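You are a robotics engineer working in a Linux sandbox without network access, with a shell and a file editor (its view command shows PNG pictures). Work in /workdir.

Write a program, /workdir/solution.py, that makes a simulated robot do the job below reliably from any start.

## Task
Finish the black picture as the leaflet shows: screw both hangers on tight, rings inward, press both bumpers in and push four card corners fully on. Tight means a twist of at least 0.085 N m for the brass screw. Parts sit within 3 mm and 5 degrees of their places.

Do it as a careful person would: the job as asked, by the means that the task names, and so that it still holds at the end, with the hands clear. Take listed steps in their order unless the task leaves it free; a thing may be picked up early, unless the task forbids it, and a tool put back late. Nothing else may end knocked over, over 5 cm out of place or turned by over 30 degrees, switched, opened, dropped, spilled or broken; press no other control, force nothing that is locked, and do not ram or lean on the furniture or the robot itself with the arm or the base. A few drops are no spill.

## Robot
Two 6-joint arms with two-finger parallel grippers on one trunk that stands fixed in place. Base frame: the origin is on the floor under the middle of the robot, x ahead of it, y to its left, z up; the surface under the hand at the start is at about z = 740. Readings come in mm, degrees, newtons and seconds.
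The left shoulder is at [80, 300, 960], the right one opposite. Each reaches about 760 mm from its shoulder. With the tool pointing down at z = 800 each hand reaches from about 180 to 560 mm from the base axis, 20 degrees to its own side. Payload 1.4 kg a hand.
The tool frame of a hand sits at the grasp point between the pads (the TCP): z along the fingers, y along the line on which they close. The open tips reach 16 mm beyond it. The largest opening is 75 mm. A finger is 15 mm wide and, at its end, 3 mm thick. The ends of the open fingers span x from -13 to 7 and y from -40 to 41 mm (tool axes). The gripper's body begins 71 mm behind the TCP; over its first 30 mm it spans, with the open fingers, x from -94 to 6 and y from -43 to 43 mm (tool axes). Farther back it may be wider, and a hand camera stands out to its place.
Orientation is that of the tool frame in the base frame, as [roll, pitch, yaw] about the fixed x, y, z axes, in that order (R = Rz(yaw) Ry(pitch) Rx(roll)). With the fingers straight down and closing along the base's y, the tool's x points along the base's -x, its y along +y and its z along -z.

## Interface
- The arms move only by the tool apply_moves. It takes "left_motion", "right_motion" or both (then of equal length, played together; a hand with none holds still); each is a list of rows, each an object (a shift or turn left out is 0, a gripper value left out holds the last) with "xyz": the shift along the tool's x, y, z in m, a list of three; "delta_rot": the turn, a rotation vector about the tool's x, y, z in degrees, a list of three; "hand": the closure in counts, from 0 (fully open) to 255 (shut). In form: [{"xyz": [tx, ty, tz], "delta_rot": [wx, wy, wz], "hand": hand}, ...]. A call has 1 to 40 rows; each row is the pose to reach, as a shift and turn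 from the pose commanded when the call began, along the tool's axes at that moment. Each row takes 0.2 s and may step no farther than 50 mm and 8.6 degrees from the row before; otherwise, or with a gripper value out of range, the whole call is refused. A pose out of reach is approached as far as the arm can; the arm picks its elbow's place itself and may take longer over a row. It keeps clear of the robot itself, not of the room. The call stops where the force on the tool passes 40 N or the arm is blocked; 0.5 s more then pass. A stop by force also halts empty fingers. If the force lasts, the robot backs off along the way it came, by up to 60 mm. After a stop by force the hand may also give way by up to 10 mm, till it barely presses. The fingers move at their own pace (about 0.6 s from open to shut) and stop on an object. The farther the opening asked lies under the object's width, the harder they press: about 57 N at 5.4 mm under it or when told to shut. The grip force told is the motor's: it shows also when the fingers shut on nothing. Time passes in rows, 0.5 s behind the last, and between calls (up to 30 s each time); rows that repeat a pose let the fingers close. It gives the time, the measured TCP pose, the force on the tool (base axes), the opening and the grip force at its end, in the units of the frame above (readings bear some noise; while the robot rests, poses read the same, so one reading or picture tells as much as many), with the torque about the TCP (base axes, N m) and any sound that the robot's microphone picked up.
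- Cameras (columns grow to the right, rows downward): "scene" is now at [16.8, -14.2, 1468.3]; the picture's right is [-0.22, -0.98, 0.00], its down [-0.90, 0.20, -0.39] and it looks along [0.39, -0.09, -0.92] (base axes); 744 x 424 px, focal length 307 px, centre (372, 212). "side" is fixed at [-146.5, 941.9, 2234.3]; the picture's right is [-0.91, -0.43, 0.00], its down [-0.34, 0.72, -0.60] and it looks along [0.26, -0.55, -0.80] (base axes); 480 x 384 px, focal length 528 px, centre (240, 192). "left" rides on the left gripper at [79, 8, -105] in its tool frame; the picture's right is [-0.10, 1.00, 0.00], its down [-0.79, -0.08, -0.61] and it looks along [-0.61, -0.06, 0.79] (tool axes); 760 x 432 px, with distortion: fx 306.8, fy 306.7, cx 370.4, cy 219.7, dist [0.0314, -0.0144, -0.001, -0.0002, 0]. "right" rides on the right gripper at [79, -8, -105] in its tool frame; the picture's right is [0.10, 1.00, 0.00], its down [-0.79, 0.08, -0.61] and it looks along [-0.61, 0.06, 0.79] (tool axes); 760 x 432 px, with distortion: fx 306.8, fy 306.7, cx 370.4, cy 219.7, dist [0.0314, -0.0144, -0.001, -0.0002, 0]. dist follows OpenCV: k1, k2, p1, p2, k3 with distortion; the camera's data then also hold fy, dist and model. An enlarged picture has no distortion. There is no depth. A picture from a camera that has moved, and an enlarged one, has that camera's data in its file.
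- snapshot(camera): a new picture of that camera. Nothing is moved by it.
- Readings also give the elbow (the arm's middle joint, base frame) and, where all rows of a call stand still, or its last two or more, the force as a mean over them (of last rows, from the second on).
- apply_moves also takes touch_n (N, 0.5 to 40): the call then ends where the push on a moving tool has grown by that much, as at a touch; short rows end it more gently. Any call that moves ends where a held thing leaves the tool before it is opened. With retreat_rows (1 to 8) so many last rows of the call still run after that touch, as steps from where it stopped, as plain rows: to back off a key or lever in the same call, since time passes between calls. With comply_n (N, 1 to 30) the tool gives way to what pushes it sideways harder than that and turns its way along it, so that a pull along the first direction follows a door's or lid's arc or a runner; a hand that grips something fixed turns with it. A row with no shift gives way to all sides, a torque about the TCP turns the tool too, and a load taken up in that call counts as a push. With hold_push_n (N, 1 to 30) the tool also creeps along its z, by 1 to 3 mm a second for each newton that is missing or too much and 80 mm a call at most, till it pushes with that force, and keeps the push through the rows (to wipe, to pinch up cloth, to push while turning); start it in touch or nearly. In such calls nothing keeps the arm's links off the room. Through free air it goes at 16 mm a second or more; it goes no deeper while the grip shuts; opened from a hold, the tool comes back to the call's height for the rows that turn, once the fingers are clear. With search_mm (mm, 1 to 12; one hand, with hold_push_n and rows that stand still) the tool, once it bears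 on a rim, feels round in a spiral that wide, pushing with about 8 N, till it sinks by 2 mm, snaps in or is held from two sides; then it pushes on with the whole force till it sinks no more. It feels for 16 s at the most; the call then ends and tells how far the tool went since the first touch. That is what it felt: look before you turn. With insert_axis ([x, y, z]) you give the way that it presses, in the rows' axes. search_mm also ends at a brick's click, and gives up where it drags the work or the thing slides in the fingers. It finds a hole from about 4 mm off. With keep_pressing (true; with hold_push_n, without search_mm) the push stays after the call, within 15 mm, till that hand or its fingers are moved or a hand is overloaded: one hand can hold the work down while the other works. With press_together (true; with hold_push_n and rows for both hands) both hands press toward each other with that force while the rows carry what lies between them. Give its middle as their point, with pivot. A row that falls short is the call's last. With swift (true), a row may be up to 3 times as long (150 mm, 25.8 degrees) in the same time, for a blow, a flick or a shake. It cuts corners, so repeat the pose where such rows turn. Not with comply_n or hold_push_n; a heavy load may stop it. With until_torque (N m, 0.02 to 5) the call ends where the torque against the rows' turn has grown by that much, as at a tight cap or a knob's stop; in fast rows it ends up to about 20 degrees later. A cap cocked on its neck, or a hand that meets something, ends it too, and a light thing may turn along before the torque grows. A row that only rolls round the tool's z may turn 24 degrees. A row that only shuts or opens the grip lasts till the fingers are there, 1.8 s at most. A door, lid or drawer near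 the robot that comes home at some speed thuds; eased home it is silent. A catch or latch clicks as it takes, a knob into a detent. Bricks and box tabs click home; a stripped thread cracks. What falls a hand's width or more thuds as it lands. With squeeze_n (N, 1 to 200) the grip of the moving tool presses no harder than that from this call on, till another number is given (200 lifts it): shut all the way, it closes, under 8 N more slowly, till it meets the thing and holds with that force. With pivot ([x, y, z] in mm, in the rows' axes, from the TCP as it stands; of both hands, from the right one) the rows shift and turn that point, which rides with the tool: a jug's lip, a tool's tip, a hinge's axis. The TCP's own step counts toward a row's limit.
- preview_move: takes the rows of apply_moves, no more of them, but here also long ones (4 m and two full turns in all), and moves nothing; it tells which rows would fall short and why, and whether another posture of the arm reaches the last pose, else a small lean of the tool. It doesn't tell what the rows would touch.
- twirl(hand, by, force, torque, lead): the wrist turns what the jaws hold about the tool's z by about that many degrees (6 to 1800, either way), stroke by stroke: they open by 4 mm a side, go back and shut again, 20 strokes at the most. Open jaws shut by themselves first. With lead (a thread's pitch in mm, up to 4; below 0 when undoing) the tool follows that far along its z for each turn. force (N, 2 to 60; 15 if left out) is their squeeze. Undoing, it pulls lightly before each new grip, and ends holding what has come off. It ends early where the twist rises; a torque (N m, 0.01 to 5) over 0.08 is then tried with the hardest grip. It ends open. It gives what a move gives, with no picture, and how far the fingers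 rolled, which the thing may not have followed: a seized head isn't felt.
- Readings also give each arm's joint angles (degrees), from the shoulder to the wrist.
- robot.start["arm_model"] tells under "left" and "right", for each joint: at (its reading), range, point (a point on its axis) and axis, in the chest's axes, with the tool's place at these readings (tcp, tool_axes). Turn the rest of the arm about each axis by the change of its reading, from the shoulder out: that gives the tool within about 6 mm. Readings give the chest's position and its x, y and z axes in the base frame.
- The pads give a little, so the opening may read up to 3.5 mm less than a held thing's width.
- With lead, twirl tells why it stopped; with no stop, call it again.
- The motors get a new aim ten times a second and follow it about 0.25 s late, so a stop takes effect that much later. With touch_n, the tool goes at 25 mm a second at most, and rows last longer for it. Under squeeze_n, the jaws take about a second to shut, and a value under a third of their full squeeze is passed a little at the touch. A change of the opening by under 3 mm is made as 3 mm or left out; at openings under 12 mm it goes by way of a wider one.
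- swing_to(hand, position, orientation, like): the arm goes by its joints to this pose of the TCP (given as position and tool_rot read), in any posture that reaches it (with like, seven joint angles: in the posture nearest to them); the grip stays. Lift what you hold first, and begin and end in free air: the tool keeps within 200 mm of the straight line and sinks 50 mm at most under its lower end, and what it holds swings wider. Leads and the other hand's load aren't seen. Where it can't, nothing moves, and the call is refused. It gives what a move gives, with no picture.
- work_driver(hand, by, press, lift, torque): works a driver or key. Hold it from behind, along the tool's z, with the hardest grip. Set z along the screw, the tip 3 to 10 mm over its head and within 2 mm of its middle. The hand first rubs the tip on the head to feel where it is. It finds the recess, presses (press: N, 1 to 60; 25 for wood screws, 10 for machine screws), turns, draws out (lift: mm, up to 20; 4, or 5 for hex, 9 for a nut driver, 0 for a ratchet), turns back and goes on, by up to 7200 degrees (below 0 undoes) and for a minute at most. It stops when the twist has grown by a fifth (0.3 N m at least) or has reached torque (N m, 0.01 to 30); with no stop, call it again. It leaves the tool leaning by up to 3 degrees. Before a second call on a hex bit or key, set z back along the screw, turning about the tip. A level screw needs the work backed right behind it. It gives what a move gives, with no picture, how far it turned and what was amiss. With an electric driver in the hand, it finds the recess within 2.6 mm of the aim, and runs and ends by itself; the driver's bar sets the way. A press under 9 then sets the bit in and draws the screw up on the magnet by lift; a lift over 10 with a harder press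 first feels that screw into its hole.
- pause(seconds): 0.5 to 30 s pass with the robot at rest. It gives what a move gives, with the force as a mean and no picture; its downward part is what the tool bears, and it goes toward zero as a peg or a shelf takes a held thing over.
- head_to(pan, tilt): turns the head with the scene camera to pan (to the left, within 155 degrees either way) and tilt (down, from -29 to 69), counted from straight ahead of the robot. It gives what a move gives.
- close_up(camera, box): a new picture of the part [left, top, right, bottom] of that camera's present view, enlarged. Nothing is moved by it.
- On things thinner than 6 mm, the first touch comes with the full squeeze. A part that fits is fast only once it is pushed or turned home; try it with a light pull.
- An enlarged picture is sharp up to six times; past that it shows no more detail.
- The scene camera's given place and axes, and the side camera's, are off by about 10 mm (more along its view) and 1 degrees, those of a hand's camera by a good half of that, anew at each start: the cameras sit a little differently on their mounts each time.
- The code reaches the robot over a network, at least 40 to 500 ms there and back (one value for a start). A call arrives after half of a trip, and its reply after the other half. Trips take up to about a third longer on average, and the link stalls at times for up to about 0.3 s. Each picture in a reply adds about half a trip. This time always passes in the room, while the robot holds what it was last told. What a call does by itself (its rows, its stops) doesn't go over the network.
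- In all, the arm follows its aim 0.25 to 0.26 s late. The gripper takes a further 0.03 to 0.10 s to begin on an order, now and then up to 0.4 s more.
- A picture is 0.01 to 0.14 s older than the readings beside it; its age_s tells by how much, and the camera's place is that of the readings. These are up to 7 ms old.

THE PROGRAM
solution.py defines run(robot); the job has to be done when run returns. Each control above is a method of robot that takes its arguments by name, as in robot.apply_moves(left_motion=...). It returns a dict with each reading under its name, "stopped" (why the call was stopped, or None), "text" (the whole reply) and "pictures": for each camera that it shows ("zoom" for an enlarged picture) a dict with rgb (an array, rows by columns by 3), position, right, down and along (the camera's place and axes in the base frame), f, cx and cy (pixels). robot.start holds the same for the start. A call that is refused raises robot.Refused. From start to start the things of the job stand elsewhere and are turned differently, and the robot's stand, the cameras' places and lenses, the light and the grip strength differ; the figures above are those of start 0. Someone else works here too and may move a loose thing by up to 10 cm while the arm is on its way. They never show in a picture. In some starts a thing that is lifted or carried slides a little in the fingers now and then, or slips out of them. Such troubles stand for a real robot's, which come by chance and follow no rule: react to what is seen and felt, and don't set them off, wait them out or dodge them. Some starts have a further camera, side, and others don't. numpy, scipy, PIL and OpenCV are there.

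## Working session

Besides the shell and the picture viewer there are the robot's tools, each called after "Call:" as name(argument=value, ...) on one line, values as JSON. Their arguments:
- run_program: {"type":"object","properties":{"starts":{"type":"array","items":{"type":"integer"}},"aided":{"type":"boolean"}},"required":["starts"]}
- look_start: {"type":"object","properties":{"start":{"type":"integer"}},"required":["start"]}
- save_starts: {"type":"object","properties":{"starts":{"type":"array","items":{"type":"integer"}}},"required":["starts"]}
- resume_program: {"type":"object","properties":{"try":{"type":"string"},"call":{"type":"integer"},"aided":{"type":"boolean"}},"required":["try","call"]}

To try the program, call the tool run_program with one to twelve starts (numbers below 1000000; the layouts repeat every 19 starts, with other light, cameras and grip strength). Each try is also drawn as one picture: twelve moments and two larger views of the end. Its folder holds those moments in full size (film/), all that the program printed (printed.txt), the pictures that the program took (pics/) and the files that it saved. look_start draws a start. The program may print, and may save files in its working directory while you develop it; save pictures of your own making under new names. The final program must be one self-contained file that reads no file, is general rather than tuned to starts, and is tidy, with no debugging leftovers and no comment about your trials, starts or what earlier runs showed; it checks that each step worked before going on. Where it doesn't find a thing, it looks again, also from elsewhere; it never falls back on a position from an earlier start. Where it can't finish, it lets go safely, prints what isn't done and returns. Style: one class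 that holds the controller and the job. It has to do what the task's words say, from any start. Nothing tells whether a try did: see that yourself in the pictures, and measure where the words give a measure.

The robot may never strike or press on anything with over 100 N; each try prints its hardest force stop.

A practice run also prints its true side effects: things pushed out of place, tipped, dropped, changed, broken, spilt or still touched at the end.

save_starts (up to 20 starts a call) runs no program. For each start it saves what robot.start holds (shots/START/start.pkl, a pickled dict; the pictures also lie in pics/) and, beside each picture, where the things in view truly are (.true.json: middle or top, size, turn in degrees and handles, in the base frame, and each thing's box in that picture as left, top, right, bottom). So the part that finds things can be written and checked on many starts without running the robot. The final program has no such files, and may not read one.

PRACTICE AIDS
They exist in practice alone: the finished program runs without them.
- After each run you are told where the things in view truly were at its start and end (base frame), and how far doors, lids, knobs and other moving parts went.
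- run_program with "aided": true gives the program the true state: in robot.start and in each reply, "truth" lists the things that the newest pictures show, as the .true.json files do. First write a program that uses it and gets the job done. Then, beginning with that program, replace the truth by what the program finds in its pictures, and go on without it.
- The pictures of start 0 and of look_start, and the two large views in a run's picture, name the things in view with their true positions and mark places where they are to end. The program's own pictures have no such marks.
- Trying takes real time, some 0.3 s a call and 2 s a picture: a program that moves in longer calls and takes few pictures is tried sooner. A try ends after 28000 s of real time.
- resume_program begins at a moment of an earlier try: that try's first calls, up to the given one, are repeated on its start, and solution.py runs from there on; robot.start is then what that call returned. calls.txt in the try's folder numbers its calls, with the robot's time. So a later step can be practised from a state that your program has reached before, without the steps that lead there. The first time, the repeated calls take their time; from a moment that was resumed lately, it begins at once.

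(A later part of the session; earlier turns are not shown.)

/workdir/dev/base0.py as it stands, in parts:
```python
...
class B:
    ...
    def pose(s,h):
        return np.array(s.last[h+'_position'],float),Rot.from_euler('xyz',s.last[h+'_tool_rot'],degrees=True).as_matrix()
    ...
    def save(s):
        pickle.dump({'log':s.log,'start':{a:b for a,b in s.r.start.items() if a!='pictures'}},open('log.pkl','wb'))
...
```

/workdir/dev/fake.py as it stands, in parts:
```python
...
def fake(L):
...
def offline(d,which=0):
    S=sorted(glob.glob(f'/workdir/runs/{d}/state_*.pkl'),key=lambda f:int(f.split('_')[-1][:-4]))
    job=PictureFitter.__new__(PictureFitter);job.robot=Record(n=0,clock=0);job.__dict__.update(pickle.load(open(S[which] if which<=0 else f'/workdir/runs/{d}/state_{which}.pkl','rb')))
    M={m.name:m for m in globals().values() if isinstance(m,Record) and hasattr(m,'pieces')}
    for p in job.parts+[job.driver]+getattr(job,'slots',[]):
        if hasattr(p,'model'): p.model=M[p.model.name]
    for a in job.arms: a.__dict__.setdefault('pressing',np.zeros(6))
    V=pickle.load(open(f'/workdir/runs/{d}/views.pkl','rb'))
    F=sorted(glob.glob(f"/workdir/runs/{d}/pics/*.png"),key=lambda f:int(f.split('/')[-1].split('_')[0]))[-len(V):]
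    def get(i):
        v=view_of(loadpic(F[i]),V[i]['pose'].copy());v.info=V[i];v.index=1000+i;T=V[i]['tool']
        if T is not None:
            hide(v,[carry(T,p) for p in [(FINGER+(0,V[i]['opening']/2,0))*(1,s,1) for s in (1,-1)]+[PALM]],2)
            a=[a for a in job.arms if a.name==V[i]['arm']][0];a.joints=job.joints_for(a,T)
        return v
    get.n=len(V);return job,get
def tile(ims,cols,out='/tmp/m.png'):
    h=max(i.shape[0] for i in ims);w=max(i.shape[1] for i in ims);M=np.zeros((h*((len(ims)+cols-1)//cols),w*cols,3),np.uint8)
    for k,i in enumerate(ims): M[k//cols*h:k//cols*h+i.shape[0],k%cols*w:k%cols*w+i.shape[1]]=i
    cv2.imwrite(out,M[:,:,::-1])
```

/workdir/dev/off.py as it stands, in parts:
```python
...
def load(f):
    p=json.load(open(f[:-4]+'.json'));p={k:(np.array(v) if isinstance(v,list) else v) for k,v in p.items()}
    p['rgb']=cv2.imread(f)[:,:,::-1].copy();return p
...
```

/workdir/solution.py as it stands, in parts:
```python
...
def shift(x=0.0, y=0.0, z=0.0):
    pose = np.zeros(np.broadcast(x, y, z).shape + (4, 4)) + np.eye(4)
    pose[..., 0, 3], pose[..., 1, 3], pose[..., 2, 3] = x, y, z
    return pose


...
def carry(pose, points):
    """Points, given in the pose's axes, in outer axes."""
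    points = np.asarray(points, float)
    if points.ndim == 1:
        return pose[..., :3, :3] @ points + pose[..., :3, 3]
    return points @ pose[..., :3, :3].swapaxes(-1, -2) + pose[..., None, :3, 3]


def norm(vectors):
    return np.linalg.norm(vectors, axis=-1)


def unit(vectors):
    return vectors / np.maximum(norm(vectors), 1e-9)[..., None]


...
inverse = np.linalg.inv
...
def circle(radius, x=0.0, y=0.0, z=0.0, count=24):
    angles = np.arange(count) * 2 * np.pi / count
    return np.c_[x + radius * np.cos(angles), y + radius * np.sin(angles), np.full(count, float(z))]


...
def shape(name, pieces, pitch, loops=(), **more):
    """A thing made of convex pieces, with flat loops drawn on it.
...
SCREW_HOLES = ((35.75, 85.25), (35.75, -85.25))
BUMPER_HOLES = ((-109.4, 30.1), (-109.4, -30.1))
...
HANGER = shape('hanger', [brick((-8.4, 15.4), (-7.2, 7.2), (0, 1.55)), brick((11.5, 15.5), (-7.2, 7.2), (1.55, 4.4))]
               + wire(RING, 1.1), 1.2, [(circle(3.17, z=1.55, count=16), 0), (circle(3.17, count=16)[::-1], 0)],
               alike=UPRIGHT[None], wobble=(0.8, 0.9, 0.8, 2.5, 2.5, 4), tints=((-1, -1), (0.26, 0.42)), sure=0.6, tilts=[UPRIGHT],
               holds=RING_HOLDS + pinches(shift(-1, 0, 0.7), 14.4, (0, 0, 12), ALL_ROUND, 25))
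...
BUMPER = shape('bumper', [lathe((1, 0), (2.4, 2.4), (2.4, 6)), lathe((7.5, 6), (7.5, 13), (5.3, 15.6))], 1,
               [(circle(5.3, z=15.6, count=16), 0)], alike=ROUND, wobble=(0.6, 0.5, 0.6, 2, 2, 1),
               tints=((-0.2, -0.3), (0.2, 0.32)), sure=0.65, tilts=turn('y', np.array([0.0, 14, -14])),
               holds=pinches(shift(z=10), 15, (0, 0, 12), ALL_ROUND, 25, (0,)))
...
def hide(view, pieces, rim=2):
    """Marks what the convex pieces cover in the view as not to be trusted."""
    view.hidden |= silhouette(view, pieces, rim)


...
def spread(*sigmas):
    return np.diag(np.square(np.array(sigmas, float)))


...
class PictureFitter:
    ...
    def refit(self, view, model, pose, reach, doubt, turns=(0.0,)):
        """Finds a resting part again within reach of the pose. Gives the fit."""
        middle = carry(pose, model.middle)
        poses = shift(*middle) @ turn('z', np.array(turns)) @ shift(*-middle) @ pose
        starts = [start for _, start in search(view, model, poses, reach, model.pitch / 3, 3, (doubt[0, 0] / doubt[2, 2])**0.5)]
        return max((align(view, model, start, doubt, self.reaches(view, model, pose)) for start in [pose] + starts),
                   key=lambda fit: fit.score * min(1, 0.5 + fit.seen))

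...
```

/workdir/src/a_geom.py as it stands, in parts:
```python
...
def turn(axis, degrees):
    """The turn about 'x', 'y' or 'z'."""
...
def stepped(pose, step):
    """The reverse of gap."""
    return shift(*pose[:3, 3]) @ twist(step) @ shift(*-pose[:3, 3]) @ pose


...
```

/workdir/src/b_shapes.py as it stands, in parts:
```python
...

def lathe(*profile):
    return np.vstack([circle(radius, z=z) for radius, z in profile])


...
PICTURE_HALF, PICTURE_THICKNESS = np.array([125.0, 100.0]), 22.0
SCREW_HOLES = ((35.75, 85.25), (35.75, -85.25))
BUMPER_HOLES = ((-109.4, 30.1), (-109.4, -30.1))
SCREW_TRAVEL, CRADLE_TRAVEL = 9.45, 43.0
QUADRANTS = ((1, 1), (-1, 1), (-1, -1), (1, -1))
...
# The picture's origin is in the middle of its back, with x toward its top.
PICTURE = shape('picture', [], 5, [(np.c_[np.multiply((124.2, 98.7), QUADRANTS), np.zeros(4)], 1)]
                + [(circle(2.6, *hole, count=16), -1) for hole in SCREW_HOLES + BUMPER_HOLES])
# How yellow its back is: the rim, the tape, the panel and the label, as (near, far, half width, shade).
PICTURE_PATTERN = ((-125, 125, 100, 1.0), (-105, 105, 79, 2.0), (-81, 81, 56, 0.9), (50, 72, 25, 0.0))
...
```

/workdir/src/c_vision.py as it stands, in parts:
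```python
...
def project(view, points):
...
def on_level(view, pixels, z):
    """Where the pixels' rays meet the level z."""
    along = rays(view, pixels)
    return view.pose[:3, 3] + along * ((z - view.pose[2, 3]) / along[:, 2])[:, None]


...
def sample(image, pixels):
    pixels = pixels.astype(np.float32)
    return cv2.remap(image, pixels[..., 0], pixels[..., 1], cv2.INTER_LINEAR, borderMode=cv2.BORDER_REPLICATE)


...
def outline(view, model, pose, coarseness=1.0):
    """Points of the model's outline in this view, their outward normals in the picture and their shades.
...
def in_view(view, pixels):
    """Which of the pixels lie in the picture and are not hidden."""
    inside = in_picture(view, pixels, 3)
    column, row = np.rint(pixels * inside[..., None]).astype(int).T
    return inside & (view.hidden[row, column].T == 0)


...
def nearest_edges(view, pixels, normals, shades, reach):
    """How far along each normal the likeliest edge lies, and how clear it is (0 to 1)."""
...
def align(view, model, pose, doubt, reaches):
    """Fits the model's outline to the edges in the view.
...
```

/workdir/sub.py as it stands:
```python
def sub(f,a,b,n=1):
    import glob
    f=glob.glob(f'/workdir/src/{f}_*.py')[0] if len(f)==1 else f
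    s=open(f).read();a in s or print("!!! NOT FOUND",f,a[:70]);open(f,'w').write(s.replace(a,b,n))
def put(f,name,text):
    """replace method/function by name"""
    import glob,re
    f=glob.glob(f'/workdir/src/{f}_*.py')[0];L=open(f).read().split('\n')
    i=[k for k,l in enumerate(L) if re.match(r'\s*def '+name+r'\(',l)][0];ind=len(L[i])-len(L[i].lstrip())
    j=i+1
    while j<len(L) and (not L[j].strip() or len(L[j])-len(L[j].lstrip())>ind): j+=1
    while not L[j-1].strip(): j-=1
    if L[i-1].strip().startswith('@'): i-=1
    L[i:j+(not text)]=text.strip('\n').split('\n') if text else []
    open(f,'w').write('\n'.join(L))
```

View /tmp/m.png

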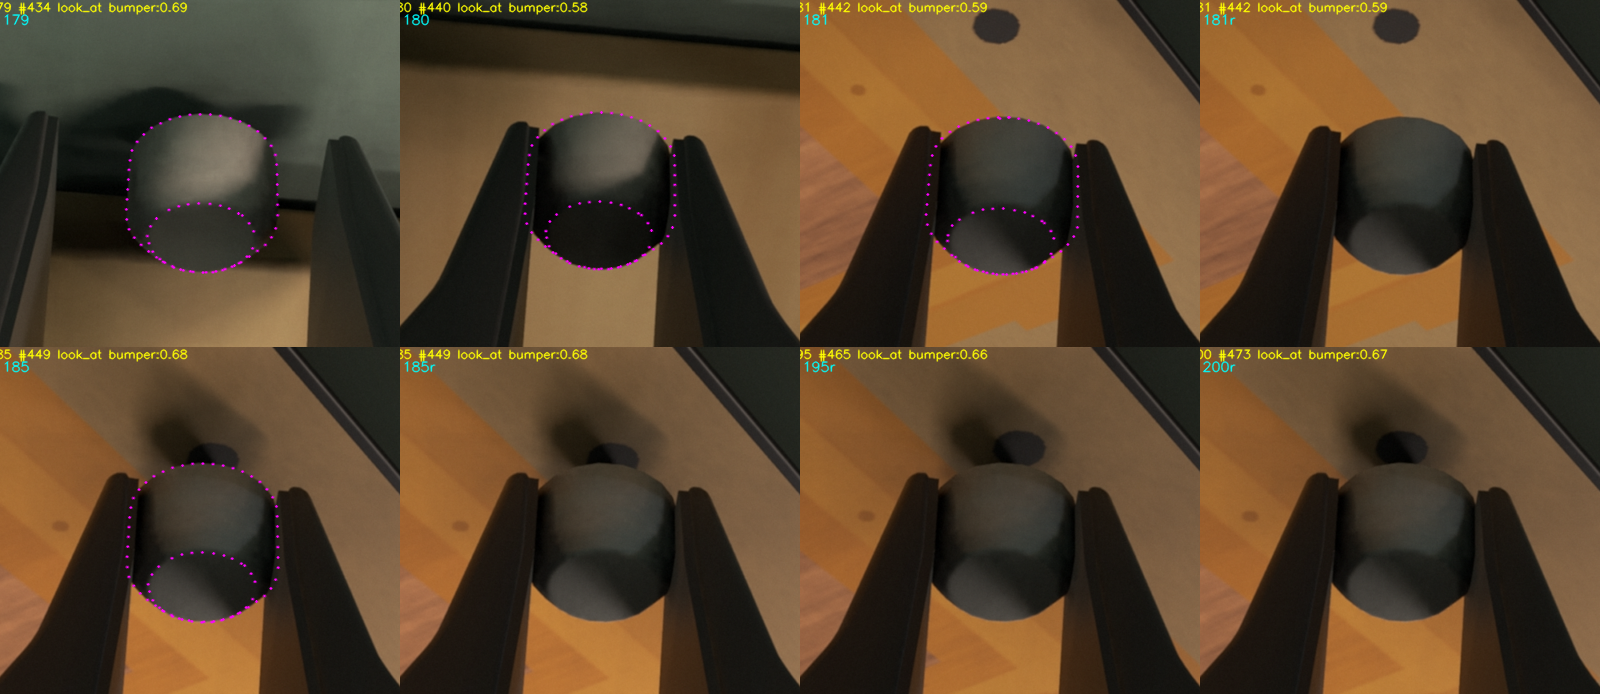

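```bash
cd /workdir && ls; ls runs/035_start0 | head -20; grep -A28 "def plug_bumper" runs/035_start0/solution.py 2>/dev/null; ./lg 035_start0 1 2000 | grep -A22 "STEP fit_bumper" | cut -c1-150 | head -60; ./lg 041_start8 286 345 | cut -c1-120
```

```text
__pycache__
dev
final.sh
lg
lst.py
mk.sh
mont.py
out.txt
pics
runs
shots
show.py
solution.py
src
start0
sub.py
calls.txt
film
film.png
moves.pkl
out.txt
pics
printed.txt
solution.py
state_121.pkl
state_47.pkl
state_532.pkl
state_589.pkl
views.pkl
    def plug_bumper(self, bumper):
        """Puts the bumper's stem into its hole."""
        move = self.bring(bumper, [shift(z=2) @ bumper.seat])
        arm = move.arm
        self.hover(move)
        for miss in np.vstack([np.zeros((2, 3)), circle(1.8, count=5)]):
            if self.lower(arm, shift(*miss[:2], 6) @ bumper.seat, 5.5, 0.6) < -2:
                self.let_go(arm, self.picture @ shift(z=2) @ bumper.seat)
                return
            self.see_held(arm)
        self.require(False, "the bumper's stem does not go in")

    def fit_bumper(self, bumper):
        """Plugs the bumper in and presses it with the fingertips till it snaps."""
        if not self.in_hole(bumper):
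            self.plug_bumper(bumper)
        yaw, pitch = (grid.ravel() for grid in np.meshgrid(np.arange(0.0, 360, 15), np.arange(-30.0, 31, 6)))
        tip, top = np.array([0, 0, 15.0]), bumper.seat @ shift(z=15.6)
        stances = turn('z', yaw) @ DOWN @ turn('y', pitch) @ shift(*-tip)
        ways = self.picture @ top @ shift(z=np.array([0.0, 25])) @ stances[:, None]
        efforts = np.min([self.effort(arm, self.joints_for(arm, ways[:, 1])) for arm in self.arms], 0)
        arm, index = self.best_tool(ways, np.abs(pitch) / 60 + efforts / 1000, (bumper.name,))
        print('press', bumper.name, arm.name, yaw[index], pitch[index], '#', self.robot.n, self.robot.clock)  # DEV
        self.approach(arm, [ways[index, 1]], 0)
        picture = self.measure(arm, bumper, 4, spread(1, 1, 1, 3, 3, 1))
        tool = picture @ top @ stances[index]
        self.glide(arm, shift(z=5) @ tool)
        self.settle(arm, shift(z=4) @ tool, tip, 0.9)
        heard = ''
41:STEP fit_bumper left bumper # 47 129.2
42:move left bumper right 15 210.0 0.51 relay # 47 129.2
held [-0.3 0.1 -0.1 0 -0.4 -0.1] 0.45 0.45 0.58 13.3 v 34
49:move left bumper right 15 -55.0 0.74 relay # 63 164.6
56:move left bumper right 15 0.0 1.18 # 79 193.8
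first left bumper [23 -1.7 -1.5 0 -0.7 -0.2] 0.45 v 41
see left bumper [0 -4.7 -1.5 -0.1 0.1 -0.6] 0.49 1.0 v 42
see left bumper [-0.3 0.1 0.6 0.1 0.1 1.3] 0.26 1.0 v 43
held [1 0.6 -0.7 -0.4 6.5 0.1] 0.14 SLID 0.35 0.69 13.3 v 44
held [0 0 0 -0.3 -0.1 0.1] 0.31 0.31 0.68 13.3 v 45
picture [1.1 1.9 0.1 0 0 0.2] 0.46 0.39 v 46
over [-0.5 -1.6 2.2] # 101
over [-1.7 -2.2 1.3] # 109
over [-0.2 0.3 1] # 115
down [-0.6 0.3 -4.6 0.3 -0.2 0]
press left bumper right 60.0 0.0 # 118 240.9
see left bumper [-1.2 -2.8 -0.9 -0.3 0.8 0.1] 0.35 1.0 v 50
left bumper: the bumper is not where it was
review left bumper [-0.7 -3.9 0 0 0 -11.8] 0.61 1.0 v 52
78:STEP fit_bumper left bumper # 124 247.5
79:move left bumper left 15 0.0 0.79 # 124 247.5
first left bumper [0.4 0.2 22.4 -21.3 -178.4 -0.6] 0.9 v 53
81:move left bumper left 15 130.0 0.25 relay # 126 253.2
88:move left bumper left 15 50.0 0.67 relay # 141 280.4
held [-0.3 -0.2 -0.4 0.1 3.8 0.9] 0.36 SLID 0.51 0.77 13.3 v 62
95:move left bumper left 15 -5.0 1.11 # 158 309.4
over [-0.8 0.8 3.5] # 175
over [0.1 0.3 0.8] # 181
down [-0.7 0.3 -2.5 0.1 0.1 0.1]
press left bumper left 330.0 0.0 # 184 342.1
OFFSET left bumper [-1 0.4 1.9 -0.4 -0.5 0] TRUE [-0.6 -0.1 1.2] yaw 8.0 tilt 0
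>> #192 heard: snap
112:STEP fit_bumper right bumper # 194 356.4
113:move right bumper right 15 30.0 0.61 relay # 194 356.4
120:move right bumper right 15 0.0 1.18 # 219 397.9
first right bumper [-5.3 -14.2 0.9 -29.1 36.4 74.8] 0.63 v 78
122:move right bumper right 15 -30.0 0.76 # 221 405.8
first right bumper [-1.2 10.5 0.6 1.1 -0.9 -142.9] 0.72 v 79
124:move right bumper right 15 -10.0 1.11 # 223 410.0
over [-1.3 -1.4 3] # 238
over [-0.5 -0.6 1.6] # 243
over [-0.6 0.2 2.3] # 251
down [0.7 1.2 -1.5 0.1 -0.2 0.2]
over [-1.7 -1.4 3.1] # 255
over [0.5 -0.4 1.9] # 261
down [0.9 0.4 -2.6 0.5 -0.1 -0.1]
press right bumper right 45.0 0.0 # 264 459.4
OFFSET right bumper [-1.6 -0.1 1.6 -0.1 0.2 0] TRUE [-0.6 0.1 1.2] yaw -51.0 tilt 0
>> #271 heard: snap
149:STEP fit_corner upper left corner # 273 472.6
150:move upper left corner left 27 20.0 1.03 relay # 273 472.6
157:move upper left corner left 52 25.0 0.87 # 290 502.1
first upper left corner [-4.1 11.1 -1.1 -0.2 -0.2 2] 0.9 v 98
held [-1.9 -0.2 1.7 0.5 -0.4 -0.6] 0.67 SLID 0.83 0.74 51.0 v 102
tilt 11 depth 19 err [-1.2 -1.1 0.2 0.2 -0.1 -0.1] F [-0.8 -0.1 0.2] w 51.0 # 311
swoop [1.2 0.1 -0.4] # 355
swoop [0.1 -0.3 3.6] # 359
swoop [0.9 -0.8 3.5] # 361
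swoop [1.1 0.3 0.1] # 363
swoop [0.6 -1.4 3] # 367
swoop [-0.2 0.1 3.4] # 369
swoop [-0.2 -0.8 -4.7] # 371
press left bumper right 15.0 0.0 # 375 635.0
OFFSET left bumper [-1.4 0.1 1.7 -0.2 -0.1 0] TRUE [-0.2 1 1.2] yaw -74.0 tilt 0
>> #382 heard: snap
310:STEP fit_bumper right bumper # 384 649.8
311:move right bumper right 15 10.0 1.08 # 384 649.8
swoop [-0.4 -0.2 2.2] # 403
swoop [-0.2 -0.7 3.3] # 405
swoop [0.9 -0.5 -0.2] # 407
swoop [-0.1 -0.8 2.7] # 411
swoop [-1.1 -1.1 2.3] # 413
swoop [0.8 -0.1 -0.4] # 415
swoop [1 -0.4 3.6] # 419
swoop [0.4 -0.8 3] # 421
swoop [0.2 -0.8 -0.2] # 423
swoop [-0.5 -0.2 2] # 427
swoop [0.6 -0.9 4.1] # 429
```

```bash
cd /workdir && nproc && grep -l search_mm runs/*/solution.py | head -3; cat > dev/t50.py <<'E'
exec(open('/workdir/dev/fake.py').read())
HOLE=shape('hole',[],0.6,[(circle(2.6,count=24),-1)])
for d in sys.argv[1:]:
    job,get=offline(d,-1);V=pickle.load(open(f'/workdir/runs/{d}/views.pkl','rb'));n=0
    for i in range(len(V)-1):
        if V[i]['by']=='look_at' and V[i+1]['by']=='see_picture' and V[i]['arm'] and V[i+1]['call']==V[i]['call']+1 and V[i]['fits'] and V[i]['fits'][0][0] in('bumper','hanger'):
            P=V[i+1]['pose']@max(V[i+1]['fits'],key=lambda f:f[2])[1];v=get(i);name=V[i]['fits'][0][0];M=BUMPER if name=='bumper' else HANGER
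            B=v.pose@V[i]['fits'][0][1];hide(v,[carry(B,p) for p in M.pieces],4)
            tip=carry(inverse(P),B[:3,3]);h=min(BUMPER_HOLES+SCREW_HOLES,key=lambda h:norm(tip[:2]-h))
            if norm(tip[:2]-h)>20: continue
            f=job.refit(v,HOLE,P@shift(*h),4,spread(3,3,.01,.01,.01,.01))
            if f.score<.6 or f.seen<.5: continue
            s=unit(carry(inverse(P),v.pose[:3,3])-np.r_[h,0]);n+=1
            if n<14: print(d,i,name,h,'hole',carry(inverse(P),f.pose[:3,3])[:2]-h,round(f.score,2),round(f.seen,2),'eye',s,'tip',tip-np.r_[h,0])
E
python3 dev/t50.py 041_start41 041_start8 041_start40 041_start39 | cut -c5-150
```

```text
2
start41 40 hanger (35.75, 85.25) hole [-0.    0.03] 0.95 1.0 eye [-0.77 -0.43  0.47] tip [ -7.97 -12.86  21.58]
start41 181 bumper (-109.4, 30.1) hole [-0.22 -0.21] 0.77 1.0 eye [-0.41 -0.54  0.74] tip [-4.34 -3.02 19.71]
start41 185 bumper (-109.4, 30.1) hole [ 0.01 -0.16] 0.74 0.6 eye [-0.43 -0.6   0.68] tip [1.26 0.2  0.51]
start41 190 bumper (-109.4, 30.1) hole [ 0.06 -0.22] 0.71 0.56 eye [-0.43 -0.6   0.67] tip [0.68 0.   0.51]
start41 195 bumper (-109.4, 30.1) hole [ 0.01 -0.18] 0.6 0.84 eye [-0.42 -0.6   0.68] tip [2.73 1.16 0.56]
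start41 200 bumper (-109.4, 30.1) hole [-0.01 -0.23] 0.67 0.8 eye [-0.44 -0.59  0.68] tip [1.14 2.13 0.54]
start41 205 bumper (-109.4, 30.1) hole [ 0.05 -0.22] 0.73 0.64 eye [-0.44 -0.59  0.68] tip [0.16 1.41 0.52]
start41 210 bumper (-109.4, 30.1) hole [ 0.02 -0.17] 0.73 0.56 eye [-0.44 -0.6   0.67] tip [0.41 0.07 0.55]
start41 215 bumper (-109.4, 30.1) hole [ 0.05 -0.16] 0.79 0.52 eye [-0.44 -0.6   0.67] tip [ 2.17 -1.74  0.65]
start41 223 bumper (-109.4, 30.1) hole [-1.01 -0.09] 0.74 1.0 eye [-0.15  0.27  0.95] tip [ 0.59 -2.5  20.82]
start41 265 bumper (-109.4, 30.1) hole [-1.02 -0.15] 0.73 1.0 eye [-0.14  0.28  0.95] tip [ 4.43 -9.7  23.76]
start41 307 bumper (-109.4, 30.1) hole [-0.22 -0.11] 0.78 1.0 eye [-0.39 -0.55  0.74] tip [-2.25 -4.24 20.51]
start41 311 bumper (-109.4, 30.1) hole [-0.01 -0.18] 0.7 0.64 eye [-0.43 -0.59  0.69] tip [1.01 0.71 0.53]
start8 155 bumper (-109.4, 30.1) hole [-1.02  0.25] 0.78 0.84 eye [-0.81 -0.49  0.32] tip [ 1.27  0.22 -0.05]
start8 160 bumper (-109.4, 30.1) hole [-0.99  0.27] 0.8 0.84 eye [-0.81 -0.5   0.32] tip [ 2.68 -0.09 -0.1 ]
start8 165 bumper (-109.4, 30.1) hole [-0.91  0.26] 0.8 0.92 eye [-0.81 -0.49  0.32] tip [ 3.42  0.65 -0.08]
start8 170 bumper (-109.4, 30.1) hole [-1.01  0.11] 0.74 0.88 eye [-0.82 -0.48  0.32] tip [ 2.01  2.16 -0.03]
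start8 183 bumper (-109.4, -30.1) hole [-1.09 -0.31] 0.71 1.0 eye [-0.28  0.2   0.94] tip [ 0.44  0.24 21.45]
start40 36 hanger (35.75, 85.25) hole [-0.07 -0.14] 0.89 1.0 eye [-0.65 -0.52  0.55] tip [ -4.92 -11.18  20.85]
start39 29 hanger (35.75, 85.25) hole [0.01 0.09] 0.79 1.0 eye [ 0.04 -0.89  0.46] tip [ 3.92 -7.67 22.68]
```

```bash
cd /workdir && cat > dev/t51.py <<'E'
exec(open('/workdir/dev/fake.py').read())
HOLE=shape('hole',[],0.6,[(circle(2.6,count=24),-1)]);RIM=shape('rim',[],2,PICTURE.loops[:1])
R=[];ims=[]
for d in sys.argv[1:]:
    job,get=offline(d,-1);V=pickle.load(open(f'/workdir/runs/{d}/views.pkl','rb'));acc=[];rr=[]
    for i in range(30):
        if V[i]['by']=='sight_picture' and V[i]['fits']:
            v=get(i);P=v.pose@max(V[i]['fits'],key=lambda f:f[2])[1]
            f=align(v,RIM,P,spread(5,5,5,3,3,3),(4,3,2,2))
            if f.score<.8 or f.seen<.75: continue
            P=f.pose;r=[]
            for h in SCREW_HOLES+BUMPER_HOLES:
                g=align(v,HOLE,P@shift(*h),spread(3,3,.01,.01,.01,.01),(4,3,2,2));r+=list(carry(inverse(P),g.pose[:3,3])[:2]) if g.score>.6 and g.seen>.9 else [np.nan]*2
            rr.append(r)
            x,y=np.meshgrid(np.arange(-140,140,.25),np.arange(-115,115,.25));acc.append(sample(v.image,project(v,carry(P,np.dstack([x,y,0*x])))))
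    print(d,len(rr),np.nanmean(rr,0),np.nanstd(rr,0));R+=rr;ims.append(np.median(acc,0))
print(np.nanmean(R,0));np.save('/tmp/plans.npy',np.array(ims))
tile([cv2.resize(np.clip(i,0,255).astype(np.uint8),None,fx=.55,fy=.55,interpolation=cv2.INTER_AREA) for i in ims[:4]],2)
E
python3 dev/t51.py 041_start41 041_start8 041_start40 041_start39 040_start6 040_start7 040_start17 2>&1 | grep -v Warn | cut -c1-170
```

```text
041_start41 9 [  35.39   85.15   35.22  -85.24 -110.26   29.92 -110.29  -30.27] [0.31 0.28 0.28 0.32 0.41 0.29 0.36 0.26]
041_start8 12 [  35.41   85.2    35.2   -85.31 -110.31   29.92 -110.33  -30.25] [0.44 0.2  0.29 0.27 0.41 0.29 0.41 0.24]
041_start40 8 [  35.42   85.13   35.3   -85.29 -110.52   30.03 -110.35  -30.33] [0.32 0.23 0.29 0.19 0.07 0.25 0.38 0.25]
041_start39 8 [  35.66   85.09   35.45  -85.25 -110.14   30.01 -110.21  -30.22] [0.43 0.3  0.37 0.11 0.58 0.16 0.53 0.23]
040_start6 9 [  35.27   85.08   35.34  -85.37 -110.38   29.97 -110.36  -30.27] [0.33 0.15 0.16 0.11 0.27 0.24 0.29 0.24]
040_start7 8 [  35.52   85.13   35.4   -85.3  -110.19   30.02 -110.18  -30.28] [0.39 0.3  0.43 0.18 0.49 0.22 0.48 0.17]
040_start17 7 [  35.32   85.1    35.24  -85.34 -110.52   29.98 -110.58  -30.25] [0.22 0.03 0.29 0.19 0.08 0.3  0.08 0.15]
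[  35.42   85.13   35.3   -85.3  -110.32   29.97 -110.32  -30.26]
```

View /tmp/m.png

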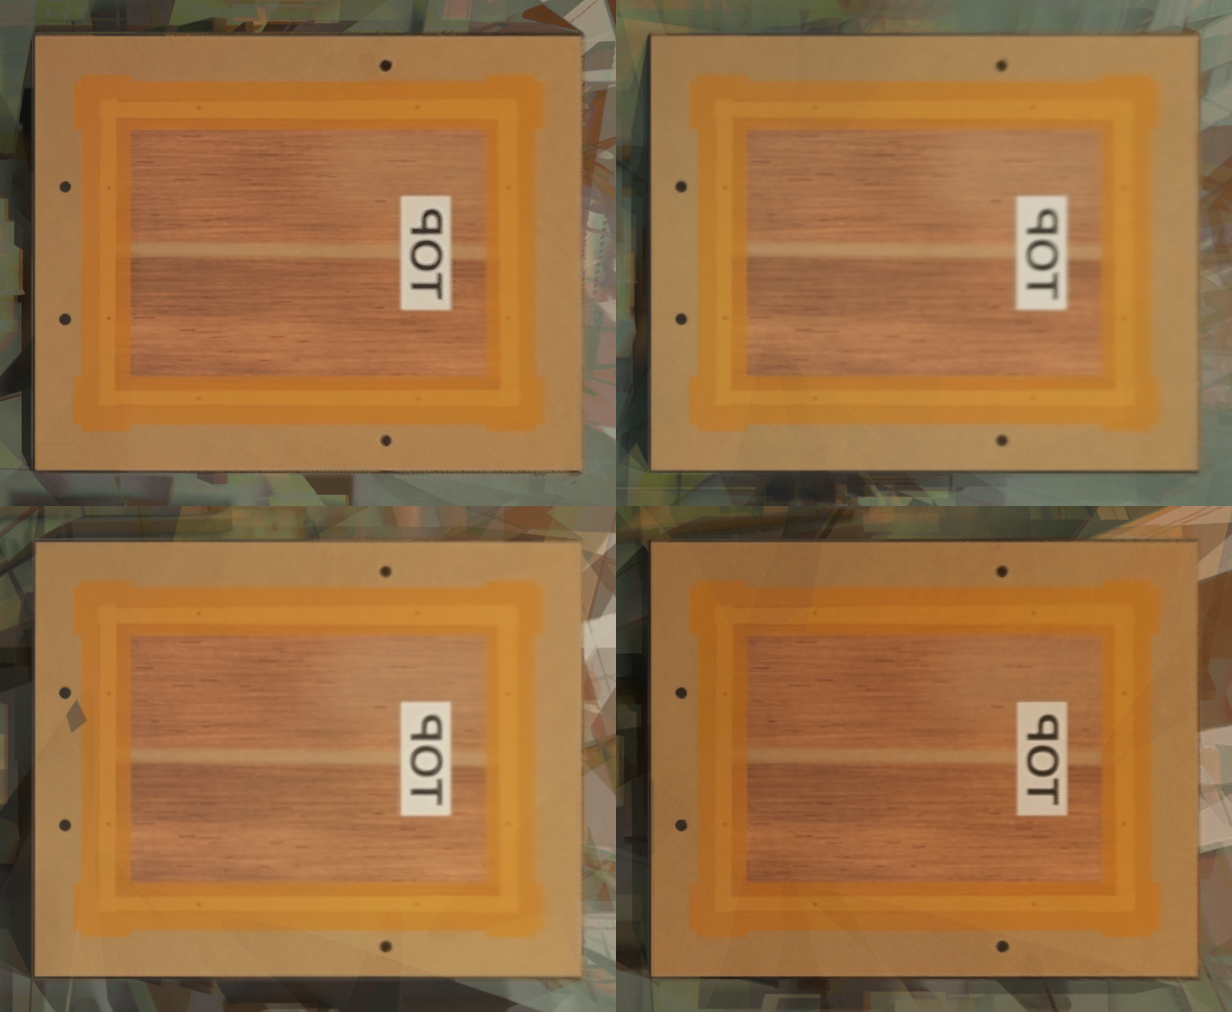

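```bash
cd /workdir && cat > dev/t52.py <<'E'
exec(open('/workdir/dev/fake.py').read())
def rect(a,b,w,z=0): return np.array([(b,w,z),(a,w,z),(a,-w,z),(b,-w,z)],float)
H=[(35,85),(35,-85),(-110,30),(-110,-30)]
L={'paper':(rect(-123.5,123.5,98.5),1),'label':(rect(42.5,65,26),1),'panel':(rect(-80.5,80.5,56),0),'tape':(rect(-103,103,78),0),'mid':(rect(-95,95,70),0)}
M=shape('p',[],2,[L['paper']]+[(circle(2.6,*h,count=48),-1) for h in H]);HOLE=shape('hole',[],0.6,[(circle(2.6,count=24),-1)])
res={};HH=[]
for d in sys.argv[1:]:
    job,get=offline(d,-1);V=pickle.load(open(f'/workdir/runs/{d}/views.pkl','rb'))
    for i in range(len(V)):
        if (V[i]['by']=='sight_picture' or V[i]['arm'] is None) and V[i]['fits'] and V[i]['fits'][0][0]=='picture':
            v=get(i);P=v.pose@max([f for f in V[i]['fits'] if f[0]=='picture'],key=lambda f:f[2])[1]
            if v.focal[0]<400: continue
            f=align(v,M,P,spread(5,5,5,3,3,3),(4,3,2,2))
            if f.score<.75 or f.seen<.75: continue
            P=f.pose;eye=carry(inverse(P),v.pose[:3,3]);v.pose=inverse(P)@v.pose;r=[]
            for h in H:
                g=align(v,HOLE,shift(*h),spread(3,3,.01,.01,.01,.01),(4,3,2,2));r+=list(g.pose[:2,3]) if g.score>.6 and g.seen>.9 else [np.nan]*2
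            HH.append(r)
            for k,l in L.items():
                p,n,s=outline(v,shape('x',[],1.5,[l]),np.eye(4));px=project(v,p);o,c=nearest_edges(v,px,n,s,4);q=on_level(v,px+n*o[:,None],0);ok=in_view(v,px)&(c>.3)
                for ax in (0,1):
                    for val in np.unique(l[0][:,ax]):
                        m=ok&(abs(p[:,ax]-val)<1e-6)
                        if m.sum()>8: res.setdefault((k,ax,val),[]).append((np.median(q[m,ax]),(val-eye[ax])/eye[2],c[abs(p[:,ax]-val)<1e-6].mean()))
print(len(HH),np.nanmean(HH,0),np.nanstd(HH,0))
for k,r in res.items():
    r=np.array(r);s=least_squares(lambda x:x[0]+x[1]*r[:,1]-r[:,0],[k[2],0],loss='soft_l1',f_scale=.1);print(k[0],k[1],len(r),'pos,z',s.x,'res',np.percentile(s.fun,(5,25,75,95)),'clear',r[:,2].mean().round(2),'slopes',r[:,1].min().round(1),r[:,1].max().round(1))
E
python3 dev/t52.py 041_start41 041_start8 041_start40 041_start39 040_start6 040_start7 040_start17 038_start0 038_start2 035_start14 2>&1 | grep -v Warn | cut -c1-170
```

```text
Traceback (most recent call last):
  File "/workdir/dev/t52.py", line 8, in <module>
    job,get=offline(d,-1);V=pickle.load(open(f'/workdir/runs/{d}/views.pkl','rb'))
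            ~~~~~~~^^^^^^
  File "<string>", line 27, in offline
IndexError: list index out of range
```

```bash
cd /workdir && ls runs/03[5-9]*/state_* runs/04*/state_* | cut -d/ -f2 | uniq | tr '\n' ' '; python3 dev/t52.py 041_start41 041_start8 041_start40 041_start39 040_start6 040_start7 040_start17 035_start0 2>&1 | grep -v Warn | cut -c1-170
```

```text
035_start0 035_start14 035_start17 035_start8 040_start17 040_start6 040_start7 040_start8 041_start39 041_start40 041_start41 041_start8 103 [  35.2    84.99   35.18  -85.01 -109.75   29.99 -109.77  -30.05] [0.37 0.25 0.23 0.12 0.4  0.11 0.39 0.08]
paper 0 103 pos,z [-123.54   -0.01] res [-0.04 -0.02  0.    0.32] clear 0.91 slopes -1.8 1.2
paper 0 103 pos,z [123.45   0.04] res [-0.14 -0.03  0.04  0.19] clear 0.78 slopes -0.0 3.4
paper 1 103 pos,z [-98.49  -0.04] res [-0.08 -0.02  0.02  0.06] clear 0.9 slopes -2.9 1.3
paper 1 103 pos,z [98.5   0.02] res [-0.16 -0.02  0.02  0.11] clear 0.91 slopes -1.4 2.9
label 0 103 pos,z [41.96 -0.1 ] res [-0.57 -0.08  0.1   0.28] clear 0.97 slopes -0.6 2.6
label 0 103 pos,z [64.33  0.05] res [-0.33 -0.12  0.09  0.17] clear 0.96 slopes -0.4 2.8
label 1 78 pos,z [-25.88   0.1 ] res [-0.1  -0.05  0.06  0.21] clear 0.93 slopes -2.3 1.9
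label 1 82 pos,z [25.68  0.06] res [-0.22 -0.04  0.03  0.11] clear 0.95 slopes -1.9 2.3
panel 0 102 pos,z [-80.19   0.02] res [-1.05 -0.02  0.05  0.07] clear 0.77 slopes -1.5 1.5
panel 0 103 pos,z [80.34 -0.01] res [-0.27 -0.1   0.08  0.19] clear 0.81 slopes -0.3 2.9
panel 1 103 pos,z [-56.08   0.12] res [-0.09 -0.05  0.07  0.2 ] clear 0.87 slopes -2.5 1.7
panel 1 103 pos,z [55.79 -0.01] res [-0.11 -0.06  0.05  0.16] clear 0.85 slopes -1.7 2.6
tape 0 103 pos,z [-102.48    0.03] res [-1.02 -0.05  0.06  0.09] clear 0.7 slopes -1.6 1.4
tape 0 103 pos,z [102.69  -0.06] res [-0.21 -0.12  0.11  0.34] clear 0.82 slopes -0.2 3.2
tape 1 103 pos,z [-77.96   0.05] res [-0.1  -0.05  0.03  0.11] clear 0.77 slopes -2.7 1.5
tape 1 103 pos,z [77.74  0.04] res [-0.11 -0.03  0.03  0.19] clear 0.77 slopes -1.5 2.7
mid 0 103 pos,z [-94.28   0.02] res [-1.11 -0.06  0.06  0.11] clear 0.76 slopes -1.6 1.4
mid 0 102 pos,z [94.77 -0.04] res [-0.22 -0.14  0.08  0.24] clear 0.79 slopes -0.2 3.1
mid 1 103 pos,z [-69.2    0.08] res [-0.15 -0.06  0.08  0.19] clear 0.79 slopes -2.6 1.5
mid 1 103 pos,z [68.92  0.03] res [-0.12 -0.03  0.05  0.13] clear 0.8 slopes -1.6 2.7
```

```bash
cd /workdir && cat src/f_survey.py | sed -n 1,60p; grep -n "PICTURE\b" src/i_find.py src/j_driver.py
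```

```text
    # ------------------------------------------------------------ the table

    def survey(self):
        """Finds the picture and the large things round it with the scene camera."""
        self.set_box('unknown', np.eye(4), (100, -1500, 0), (1500, 1500, TABLE_Z + 245))
        for arm in self.arms:
            self.park(arm)
        del self.boxes['unknown']
        for pan, tilt in ((-6, 60), (-6, 52), (15, 55), (-25, 55)):
            self.take_in(self.robot.head_to(pan=pan, tilt=tilt))
            self.scene_pose = None
            view = self.look()
            self.scene_pose = view.pose
            if self.find_picture(view) and self.find_furniture(view):
                return True
        return False

    def find_picture(self, view):
        """Finds the picture by its tape. It lies level at a known height, which corrects the camera's pose."""
        plan, places = plan_view(view, PICTURE_Z, (50, -700), (1000, 700), 4)
        score, pose = match_pattern(tints(blur(plan, 0.8))[1], places, PICTURE_PATTERN, range(0, 360, 4))
        if score < 0.7:
            return False
        pose = align(view, PICTURE, pose, spread(10, 10, 20, 2, 2, 4), (5, 3, 2)).pose
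        near = self.look(None, carry(pose, 1.15 * PICTURE.points))
        fit = align(near, PICTURE, pose, spread(5, 5, 10, 1, 1, 1), (6, 3, 2, 2))
        self.place_picture(fit.pose)
        self.scene_pose = view.pose = self.picture @ inverse(fit.pose) @ view.pose
        self.set_box('table', shift(z=TABLE_Z), (0, -1500, -60), (1500, 1500, 0))
        return fit.score > 0.6

    def place_picture(self, pose):
        """Notes where the picture is; what is on it has gone with it."""
        pose = shift(*pose[:2, 3], PICTURE_Z) @ turn('z', heading(pose))
        for part in self.parts:
            if part.pose is not None and self.box_distance(self.boxes['picture'], part.pose[:3, 3]) < 20:
                part.pose = pose @ inverse(self.picture) @ part.pose
        self.picture = pose
        self.set_box('picture', pose, (*-PICTURE_HALF, -PICTURE_THICKNESS), (*PICTURE_HALF, 0))
        self.set_box('cradle', pose, CRADLE.points.min(0), CRADLE.points.max(0))
        self.set_box('cradle across', pose, (-22, -114, -84), (22, 114, -10))

    def track_picture(self, reach):
        """Finds the picture again, within reach of where it was. Tells whether it is seen to lie level."""
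        view = self.mask_room(self.look(None, carry(self.picture, (1.1 + reach / 100) * PICTURE.points)))
        starts = [self.picture]
        if reach > 10:
            starts += [pose for _, pose in search(view, PICTURE, self.picture @ turn('z', np.arange(-40.0, 41, 2)), reach, 2.0)]
        else:
            self.mask_parts(view)
        fit = max((align(view, PICTURE, start, spread(4, 4, 0.02, 0.02, 0.02, 2), (10, 6, 3, 2)) for start in starts),
                  key=lambda fit: fit.score)
        tilt = norm(gap(align(view, PICTURE, fit.pose, spread(2, 2, 3, 2, 2, 1), (12, 8, 5, 3, 2)).pose, fit.pose)[3:5])
        print('   track', gap(fit.pose, self.picture), round(fit.score, 2) * (tilt < 0.5), round(fit.seen, 2), 'tilt', round(tilt, 2), 'v', view.index)  # DEV
        level = fit.score > 0.5 and tilt < 1
        if level and fit.seen > 0.25:
            self.place_picture(fit.pose)
        return level

    @staticmethod
```

```bash
cd /workdir && python3 - <<'E'
exec(open('/workdir/sub.py').read())
sub('b','''SCREW_HOLES = ((35.75, 85.25), (35.75, -85.25))
BUMPER_HOLES = ((-109.4, 30.1), (-109.4, -30.1))''','''SCREW_HOLES = ((35.0, 85.0), (35.0, -85.0))
BUMPER_HOLES = ((-110.0, 30.0), (-110.0, -30.0))''')
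sub('b','''def lathe(''','''def rectangle(half_length, half_width, x=0.0):
    return np.c_[np.multiply((half_length, half_width), QUADRANTS) + (x, 0), np.zeros(4)]


def lathe(''')
sub('b','''PICTURE = shape('picture', [], 5, [(np.c_[np.multiply((124.2, 98.7), QUADRANTS), np.zeros(4)], 1)]
                + [(circle(2.6, *hole, count=16), -1) for hole in SCREW_HOLES + BUMPER_HOLES])
''','''PICTURE = shape('picture', [], 5, [(rectangle(123.5, 98.5), 1), (rectangle(11.2, 25.8, 53.1), 1)]
                + [(circle(2.6, *hole, count=16), -1) for hole in SCREW_HOLES + BUMPER_HOLES])
TAPED_PICTURE = shape('picture', [], 3, PICTURE.loops + [(rectangle(102.6, 77.85), 0), (rectangle(80.25, 55.95), 0)])
''')
E
cat > dev/t53.py <<'E'
exec(open('/workdir/dev/fake.py').read())
HOLE=shape('hole',[],0.6,[(circle(2.6,count=24),-1)])
def A(view,P0,M,again):
    starts = shift(*np.vstack([np.zeros(3), circle(3.5, count=4) @ turn('z', 45)[:3, :3]]).T) @ P0
    F=[align(view, M, start, spread(2, 2, 0.6, 0.15, 0.15, 0.7), (7, 5, 3, 2)) for start in starts]
    f=max(F,key=lambda fit: fit.score - 0.015 * norm((fit.pose - P0)[:3, 3]))
    if again: f=align(view,TAPED_PICTURE,f.pose,spread(2,2,1,.3,.3,.7),(3,2,2))
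    return f
for d in sys.argv[1:]:
    job,get=offline(d,-1);V=pickle.load(open(f'/workdir/runs/{d}/views.pkl','rb'));out=[]
    I=[i for i in range(1,len(V)) if V[i]['by']=='see_picture' and V[i]['fits']]
    for i in I[::max(1,len(I)//25)]:
        v=get(i);P0=v.pose@max(V[i]['fits'],key=lambda f:f[2])[1];tip=carry(inverse(P0)@V[i]['tool'],(0,0,20));tip[2]=0;s=unit(carry(P0,tip)-v.pose[:3,3]);r=[]
        for M,ag in((PICTURE,0),(PICTURE,1),(TAPED_PICTURE,1)):
            rg=np.random.default_rng(1);F=[A(v,stepped(P0,rg.normal(0,(1.2,1.2,.6,.1,.1,.3))),M,ag) for _ in range(3)]
            p=np.array([carry(f.pose,tip) for f in F]);r+=[norm(p.std(0)),np.mean([f.score for f in F])]
        out.append(r+[F[0].seen])
    print(d,'med',np.median(out,0),'90%',np.percentile(out,90,0)[:6:2],'max',np.max(out,0)[:6:2],'10%',np.percentile(out,10,0)[[1,3,5,6]])
E
python3 dev/t53.py 041_start41 041_start8 041_start40 041_start39 040_start7 035_start0
```

```text
041_start41 med [0.14 0.76 0.03 0.73 0.01 0.73 0.67] 90% [0.26 0.06 0.05] max [0.57 0.19 0.18] 10% [0.7  0.7  0.7  0.53]
041_start8 med [0.15 0.73 0.02 0.72 0.02 0.72 0.61] 90% [0.73 0.39 0.03] max [1.19 1.32 3.02] 10% [0.64 0.66 0.69 0.4 ]
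041_start40 med [0.22 0.7  0.03 0.72 0.03 0.73 0.38] 90% [0.61 0.07 0.06] max [0.99 0.36 0.15] 10% [0.63 0.7  0.7  0.36]
041_start39 med [0.32 0.64 0.06 0.68 0.02 0.69 0.43] 90% [1.06 1.17 0.09] max [2.8  2.84 3.27] 10% [0.45 0.52 0.65 0.42]
040_start7 med [0.36 0.75 0.08 0.66 0.04 0.67 0.5 ] 90% [1.11 0.69 0.15] max [1.26 1.41 0.34] 10% [0.6  0.61 0.63 0.41]
035_start0 med [0.19 0.74 0.06 0.73 0.04 0.73 0.51] 90% [0.48 0.25 0.23] max [1.89 1.7  0.61] 10% [0.54 0.64 0.64 0.21]
```

```bash
cd /workdir; cat > dev/t54.py <<'E'
exec(open('/workdir/dev/fake.py').read())
import re
def A(view,P0,wide):
    starts = shift(*np.vstack([np.zeros(3), circle(3, count=5), circle(6.5, count=10)]).T) @ P0
    f=max([align(view, TAPED_PICTURE, start, spread(2, 2, 0.6, 0.15, 0.15, 0.7), (7, 5, 3, 2)) for start in starts],key=lambda fit: fit.score)
    return align(view,TAPED_PICTURE,f.pose,spread(2,2,1.5,.5,.5,1),(3,2,2))
def B(view,P0,s):
    starts=[P0@shift(y=-100*s)@turn('x',s*a)@shift(y=100*s) for a in (0,.6,1.2,1.8)]
    return max([align(view, TAPED_PICTURE, start, spread(2, 2, 2, 1, 1, 1), (8, 6, 4, 3, 2,2)) for start in starts],key=lambda fit: fit.score)
for d in sys.argv[1:]:
    L=open(f'/workdir/runs/{d}/out.txt').read().split('\n');V=pickle.load(open(f'/workdir/runs/{d}/views.pkl','rb'));S=sorted(int(f.split('_')[-1][:-4]) for f in glob.glob(f'/workdir/runs/{d}/state_*'));job,get=offline(d,-1);k=0
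    for n,l in enumerate(L):
        if l.strip().startswith('tried') and k<9:
            k+=1;i=int(re.findall(r'v (\d+)',' '.join(L[n-3:n]))[-1]);i=max(j for j in range(i+1) if V[j]['by']=='see_picture')
            h=max(j for j in range(i+1) if V[j]['fits'] and V[j]['fits'][0][0]=='screw');C=V[h]['fits'][0][1];v=get(i);P0=v.pose@max(V[i]['fits'],key=lambda f:f[2])[1]
            f=A(v,P0,0);tip=(inverse(f.pose)@v.pose@C)[:3,3];s=np.sign(tip[1]);seat=np.array([35,85*s,-1]);o=f'{d[4:]} v{i} old {l.split("aim")[0][8:30]} new {tip-seat} {f.score:.2f} {l[l.find("TRUE"):][:24]}'
            if V[i+1]['by']=='see_picture' and V[i+1]['opening']<12:
                w=get(i+1);g=B(w,f.pose,s);o+=f' | read {(w.pose@C-v.pose@C)[2,3]:.1f} seen {(inverse(g.pose)@w.pose@C)[:3,3]-tip} {g.score:.2f}'
            print(o)
E
python3 dev/t54.py 041_start39 040_start7 041_start40 041_start41 041_start8
```

```text
start39 v55 old  [3.98 0.73 2.74]  new [4.87 2.11 2.07] 0.68 TRUE [4.25 1.75 2.  ] ya | read 7.6 seen [ 0.99 -0.1   7.32] 0.71
start39 v60 old  [-1.33 -1.01  0.53]  new [-0.14  0.3  -0.18] 0.67 TRUE [-0.75 -0.25  0.  ] | read 2.0 seen [ 0.01 -0.1  -0.01] 0.66
start39 v66 old  [-1.33 -1.19  0.62]  new [-0.01  0.25 -0.2 ] 0.66 TRUE [-0.75 -0.25  0.  ] | read 2.3 seen [-0.01 -0.1   0.03] 0.67
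start39 v74 old  [-3.08 -2.58  1.39]  new [-0.14 -0.05 -0.06] 0.66 TRUE [-0.75 -0.25  0.  ] | read 4.0 seen [-0.24 -0.33  0.1 ] 0.69
start7 v52 old  [3.43 0.87 2.55]  new [5.09 2.31 1.73] 0.63 TRUE [4.25 0.75 2.  ] ya | read 10.3 seen [ 1.72  0.93 10.04] 0.66
start7 v57 old  [-1.46 -0.17  0.22]  new [ 0.31  1.26 -0.6 ] 0.62 TRUE [-0.75 -0.25  0.  ]
start7 v93 old  [1.36 0.36 0.98]  new [0.9  1.09 0.43] 0.63 TRUE [0.25 0.25 1.  ] ya | read 6.8 seen [ 0.14 -0.06  6.45] 0.64
start7 v98 old  [ 2.24 -0.07  0.29]  new [ 0.75  1.29 -0.69] 0.63 TRUE [-0.75 -0.75  0.  ] | read 6.1 seen [ 0.02 -0.08  5.9 ] 0.62
start7 v104 old  [1.95 0.07 0.18]  new [ 0.66  1.29 -0.73] 0.62 TRUE [-1.75 -0.75  0.  ]
start40 v63 old  [2.05 0.54 1.81]  new [3.6  2.37 0.94] 0.71 TRUE [ 2.25 -1.25  2.  ] | read 8.7 seen [1.48 0.45 8.6 ] 0.72
start40 v68 old  [0.52 0.63 1.88]  new [2.3  2.63 0.98] 0.72 TRUE [ 1.25 -1.25  2.  ] | read 8.4 seen [1.8  0.13 8.2 ] 0.74
start40 v74 old  [1.37 0.8  1.84]  new [2.88 2.69 1.  ] 0.71 TRUE [ 1.25 -1.25  2.  ] | read 8.1 seen [ 1.06 -0.25  7.99] 0.71
start40 v82 old  [0.51 1.12 1.94]  new [1.98 3.15 1.07] 0.69 TRUE [ 0.25 -0.25  2.  ] | read 7.0 seen [-0.37 -0.54  6.69] 0.72
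start40 v87 old  [-0.03  3.24  1.86]  new [1.17 5.09 1.07] 0.69 TRUE [-0.75  1.75  2.  ] | read 6.9 seen [ 0.08 -0.29  6.53] 0.70
start40 v93 old  [1.31 0.95 2.01]  new [2.84 3.19 1.06] 0.70 TRUE [ 1.25 -0.25  2.  ] | read 9.0 seen [ 0.26 -0.66  9.1 ] 0.70
start40 v181 old  [4.48 2.53 2.53]  new [5.8  3.99 1.8 ] 0.72 TRUE [4.25 1.75 2.  ] ya | read 7.1 seen [1.35 0.41 6.83] 0.72
start40 v186 old  [-1.2  -0.7   0.35]  new [ 0.44  1.17 -0.54] 0.72 TRUE [-0.75 -0.25  0.  ]
start41 v87 old  [ 2.55 -0.72  2.23]  new [ 2.42 -0.53  2.24] 0.81 TRUE [ 1.25 -0.25  2.  ] | read 6.2 seen [-0.5  -0.84  5.78] 0.81
start41 v92 old  [-0.3   0.19  0.1 ]  new [-0.07  0.02 -0.09] 0.78 TRUE [-0.75 -0.25  0.  ]
start41 v138 old  [ 1.81 -0.36  2.31]  new [ 2.3  -0.37  2.19] 0.64 TRUE [1.25 0.25 2.  ] ya | read 5.3 seen [-0.39 -0.43  4.97] 0.66
start41 v143 old  [0.13 0.18 0.07]  new [ 0.5   0.22 -0.1 ] 0.63 TRUE [-0.75  0.25  0.  ]
start8 v62 old  [ 1.22 -0.77  2.36]  new [3.02 0.69 1.26] 0.70 TRUE [ 2.25 -1.25  2.  ] | read 6.6 seen [ 0.47 -0.18  6.38] 0.73
start8 v67 old  [-1.65 -0.17  0.24]  new [ 0.53  1.62 -1.12] 0.72 TRUE [-0.75 -0.25  0.  ]
start8 v109 old  [-0.96  0.22  0.16]  new [-0.03  0.79 -0.57] 0.74 TRUE [-0.75  0.25  0.  ]
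```

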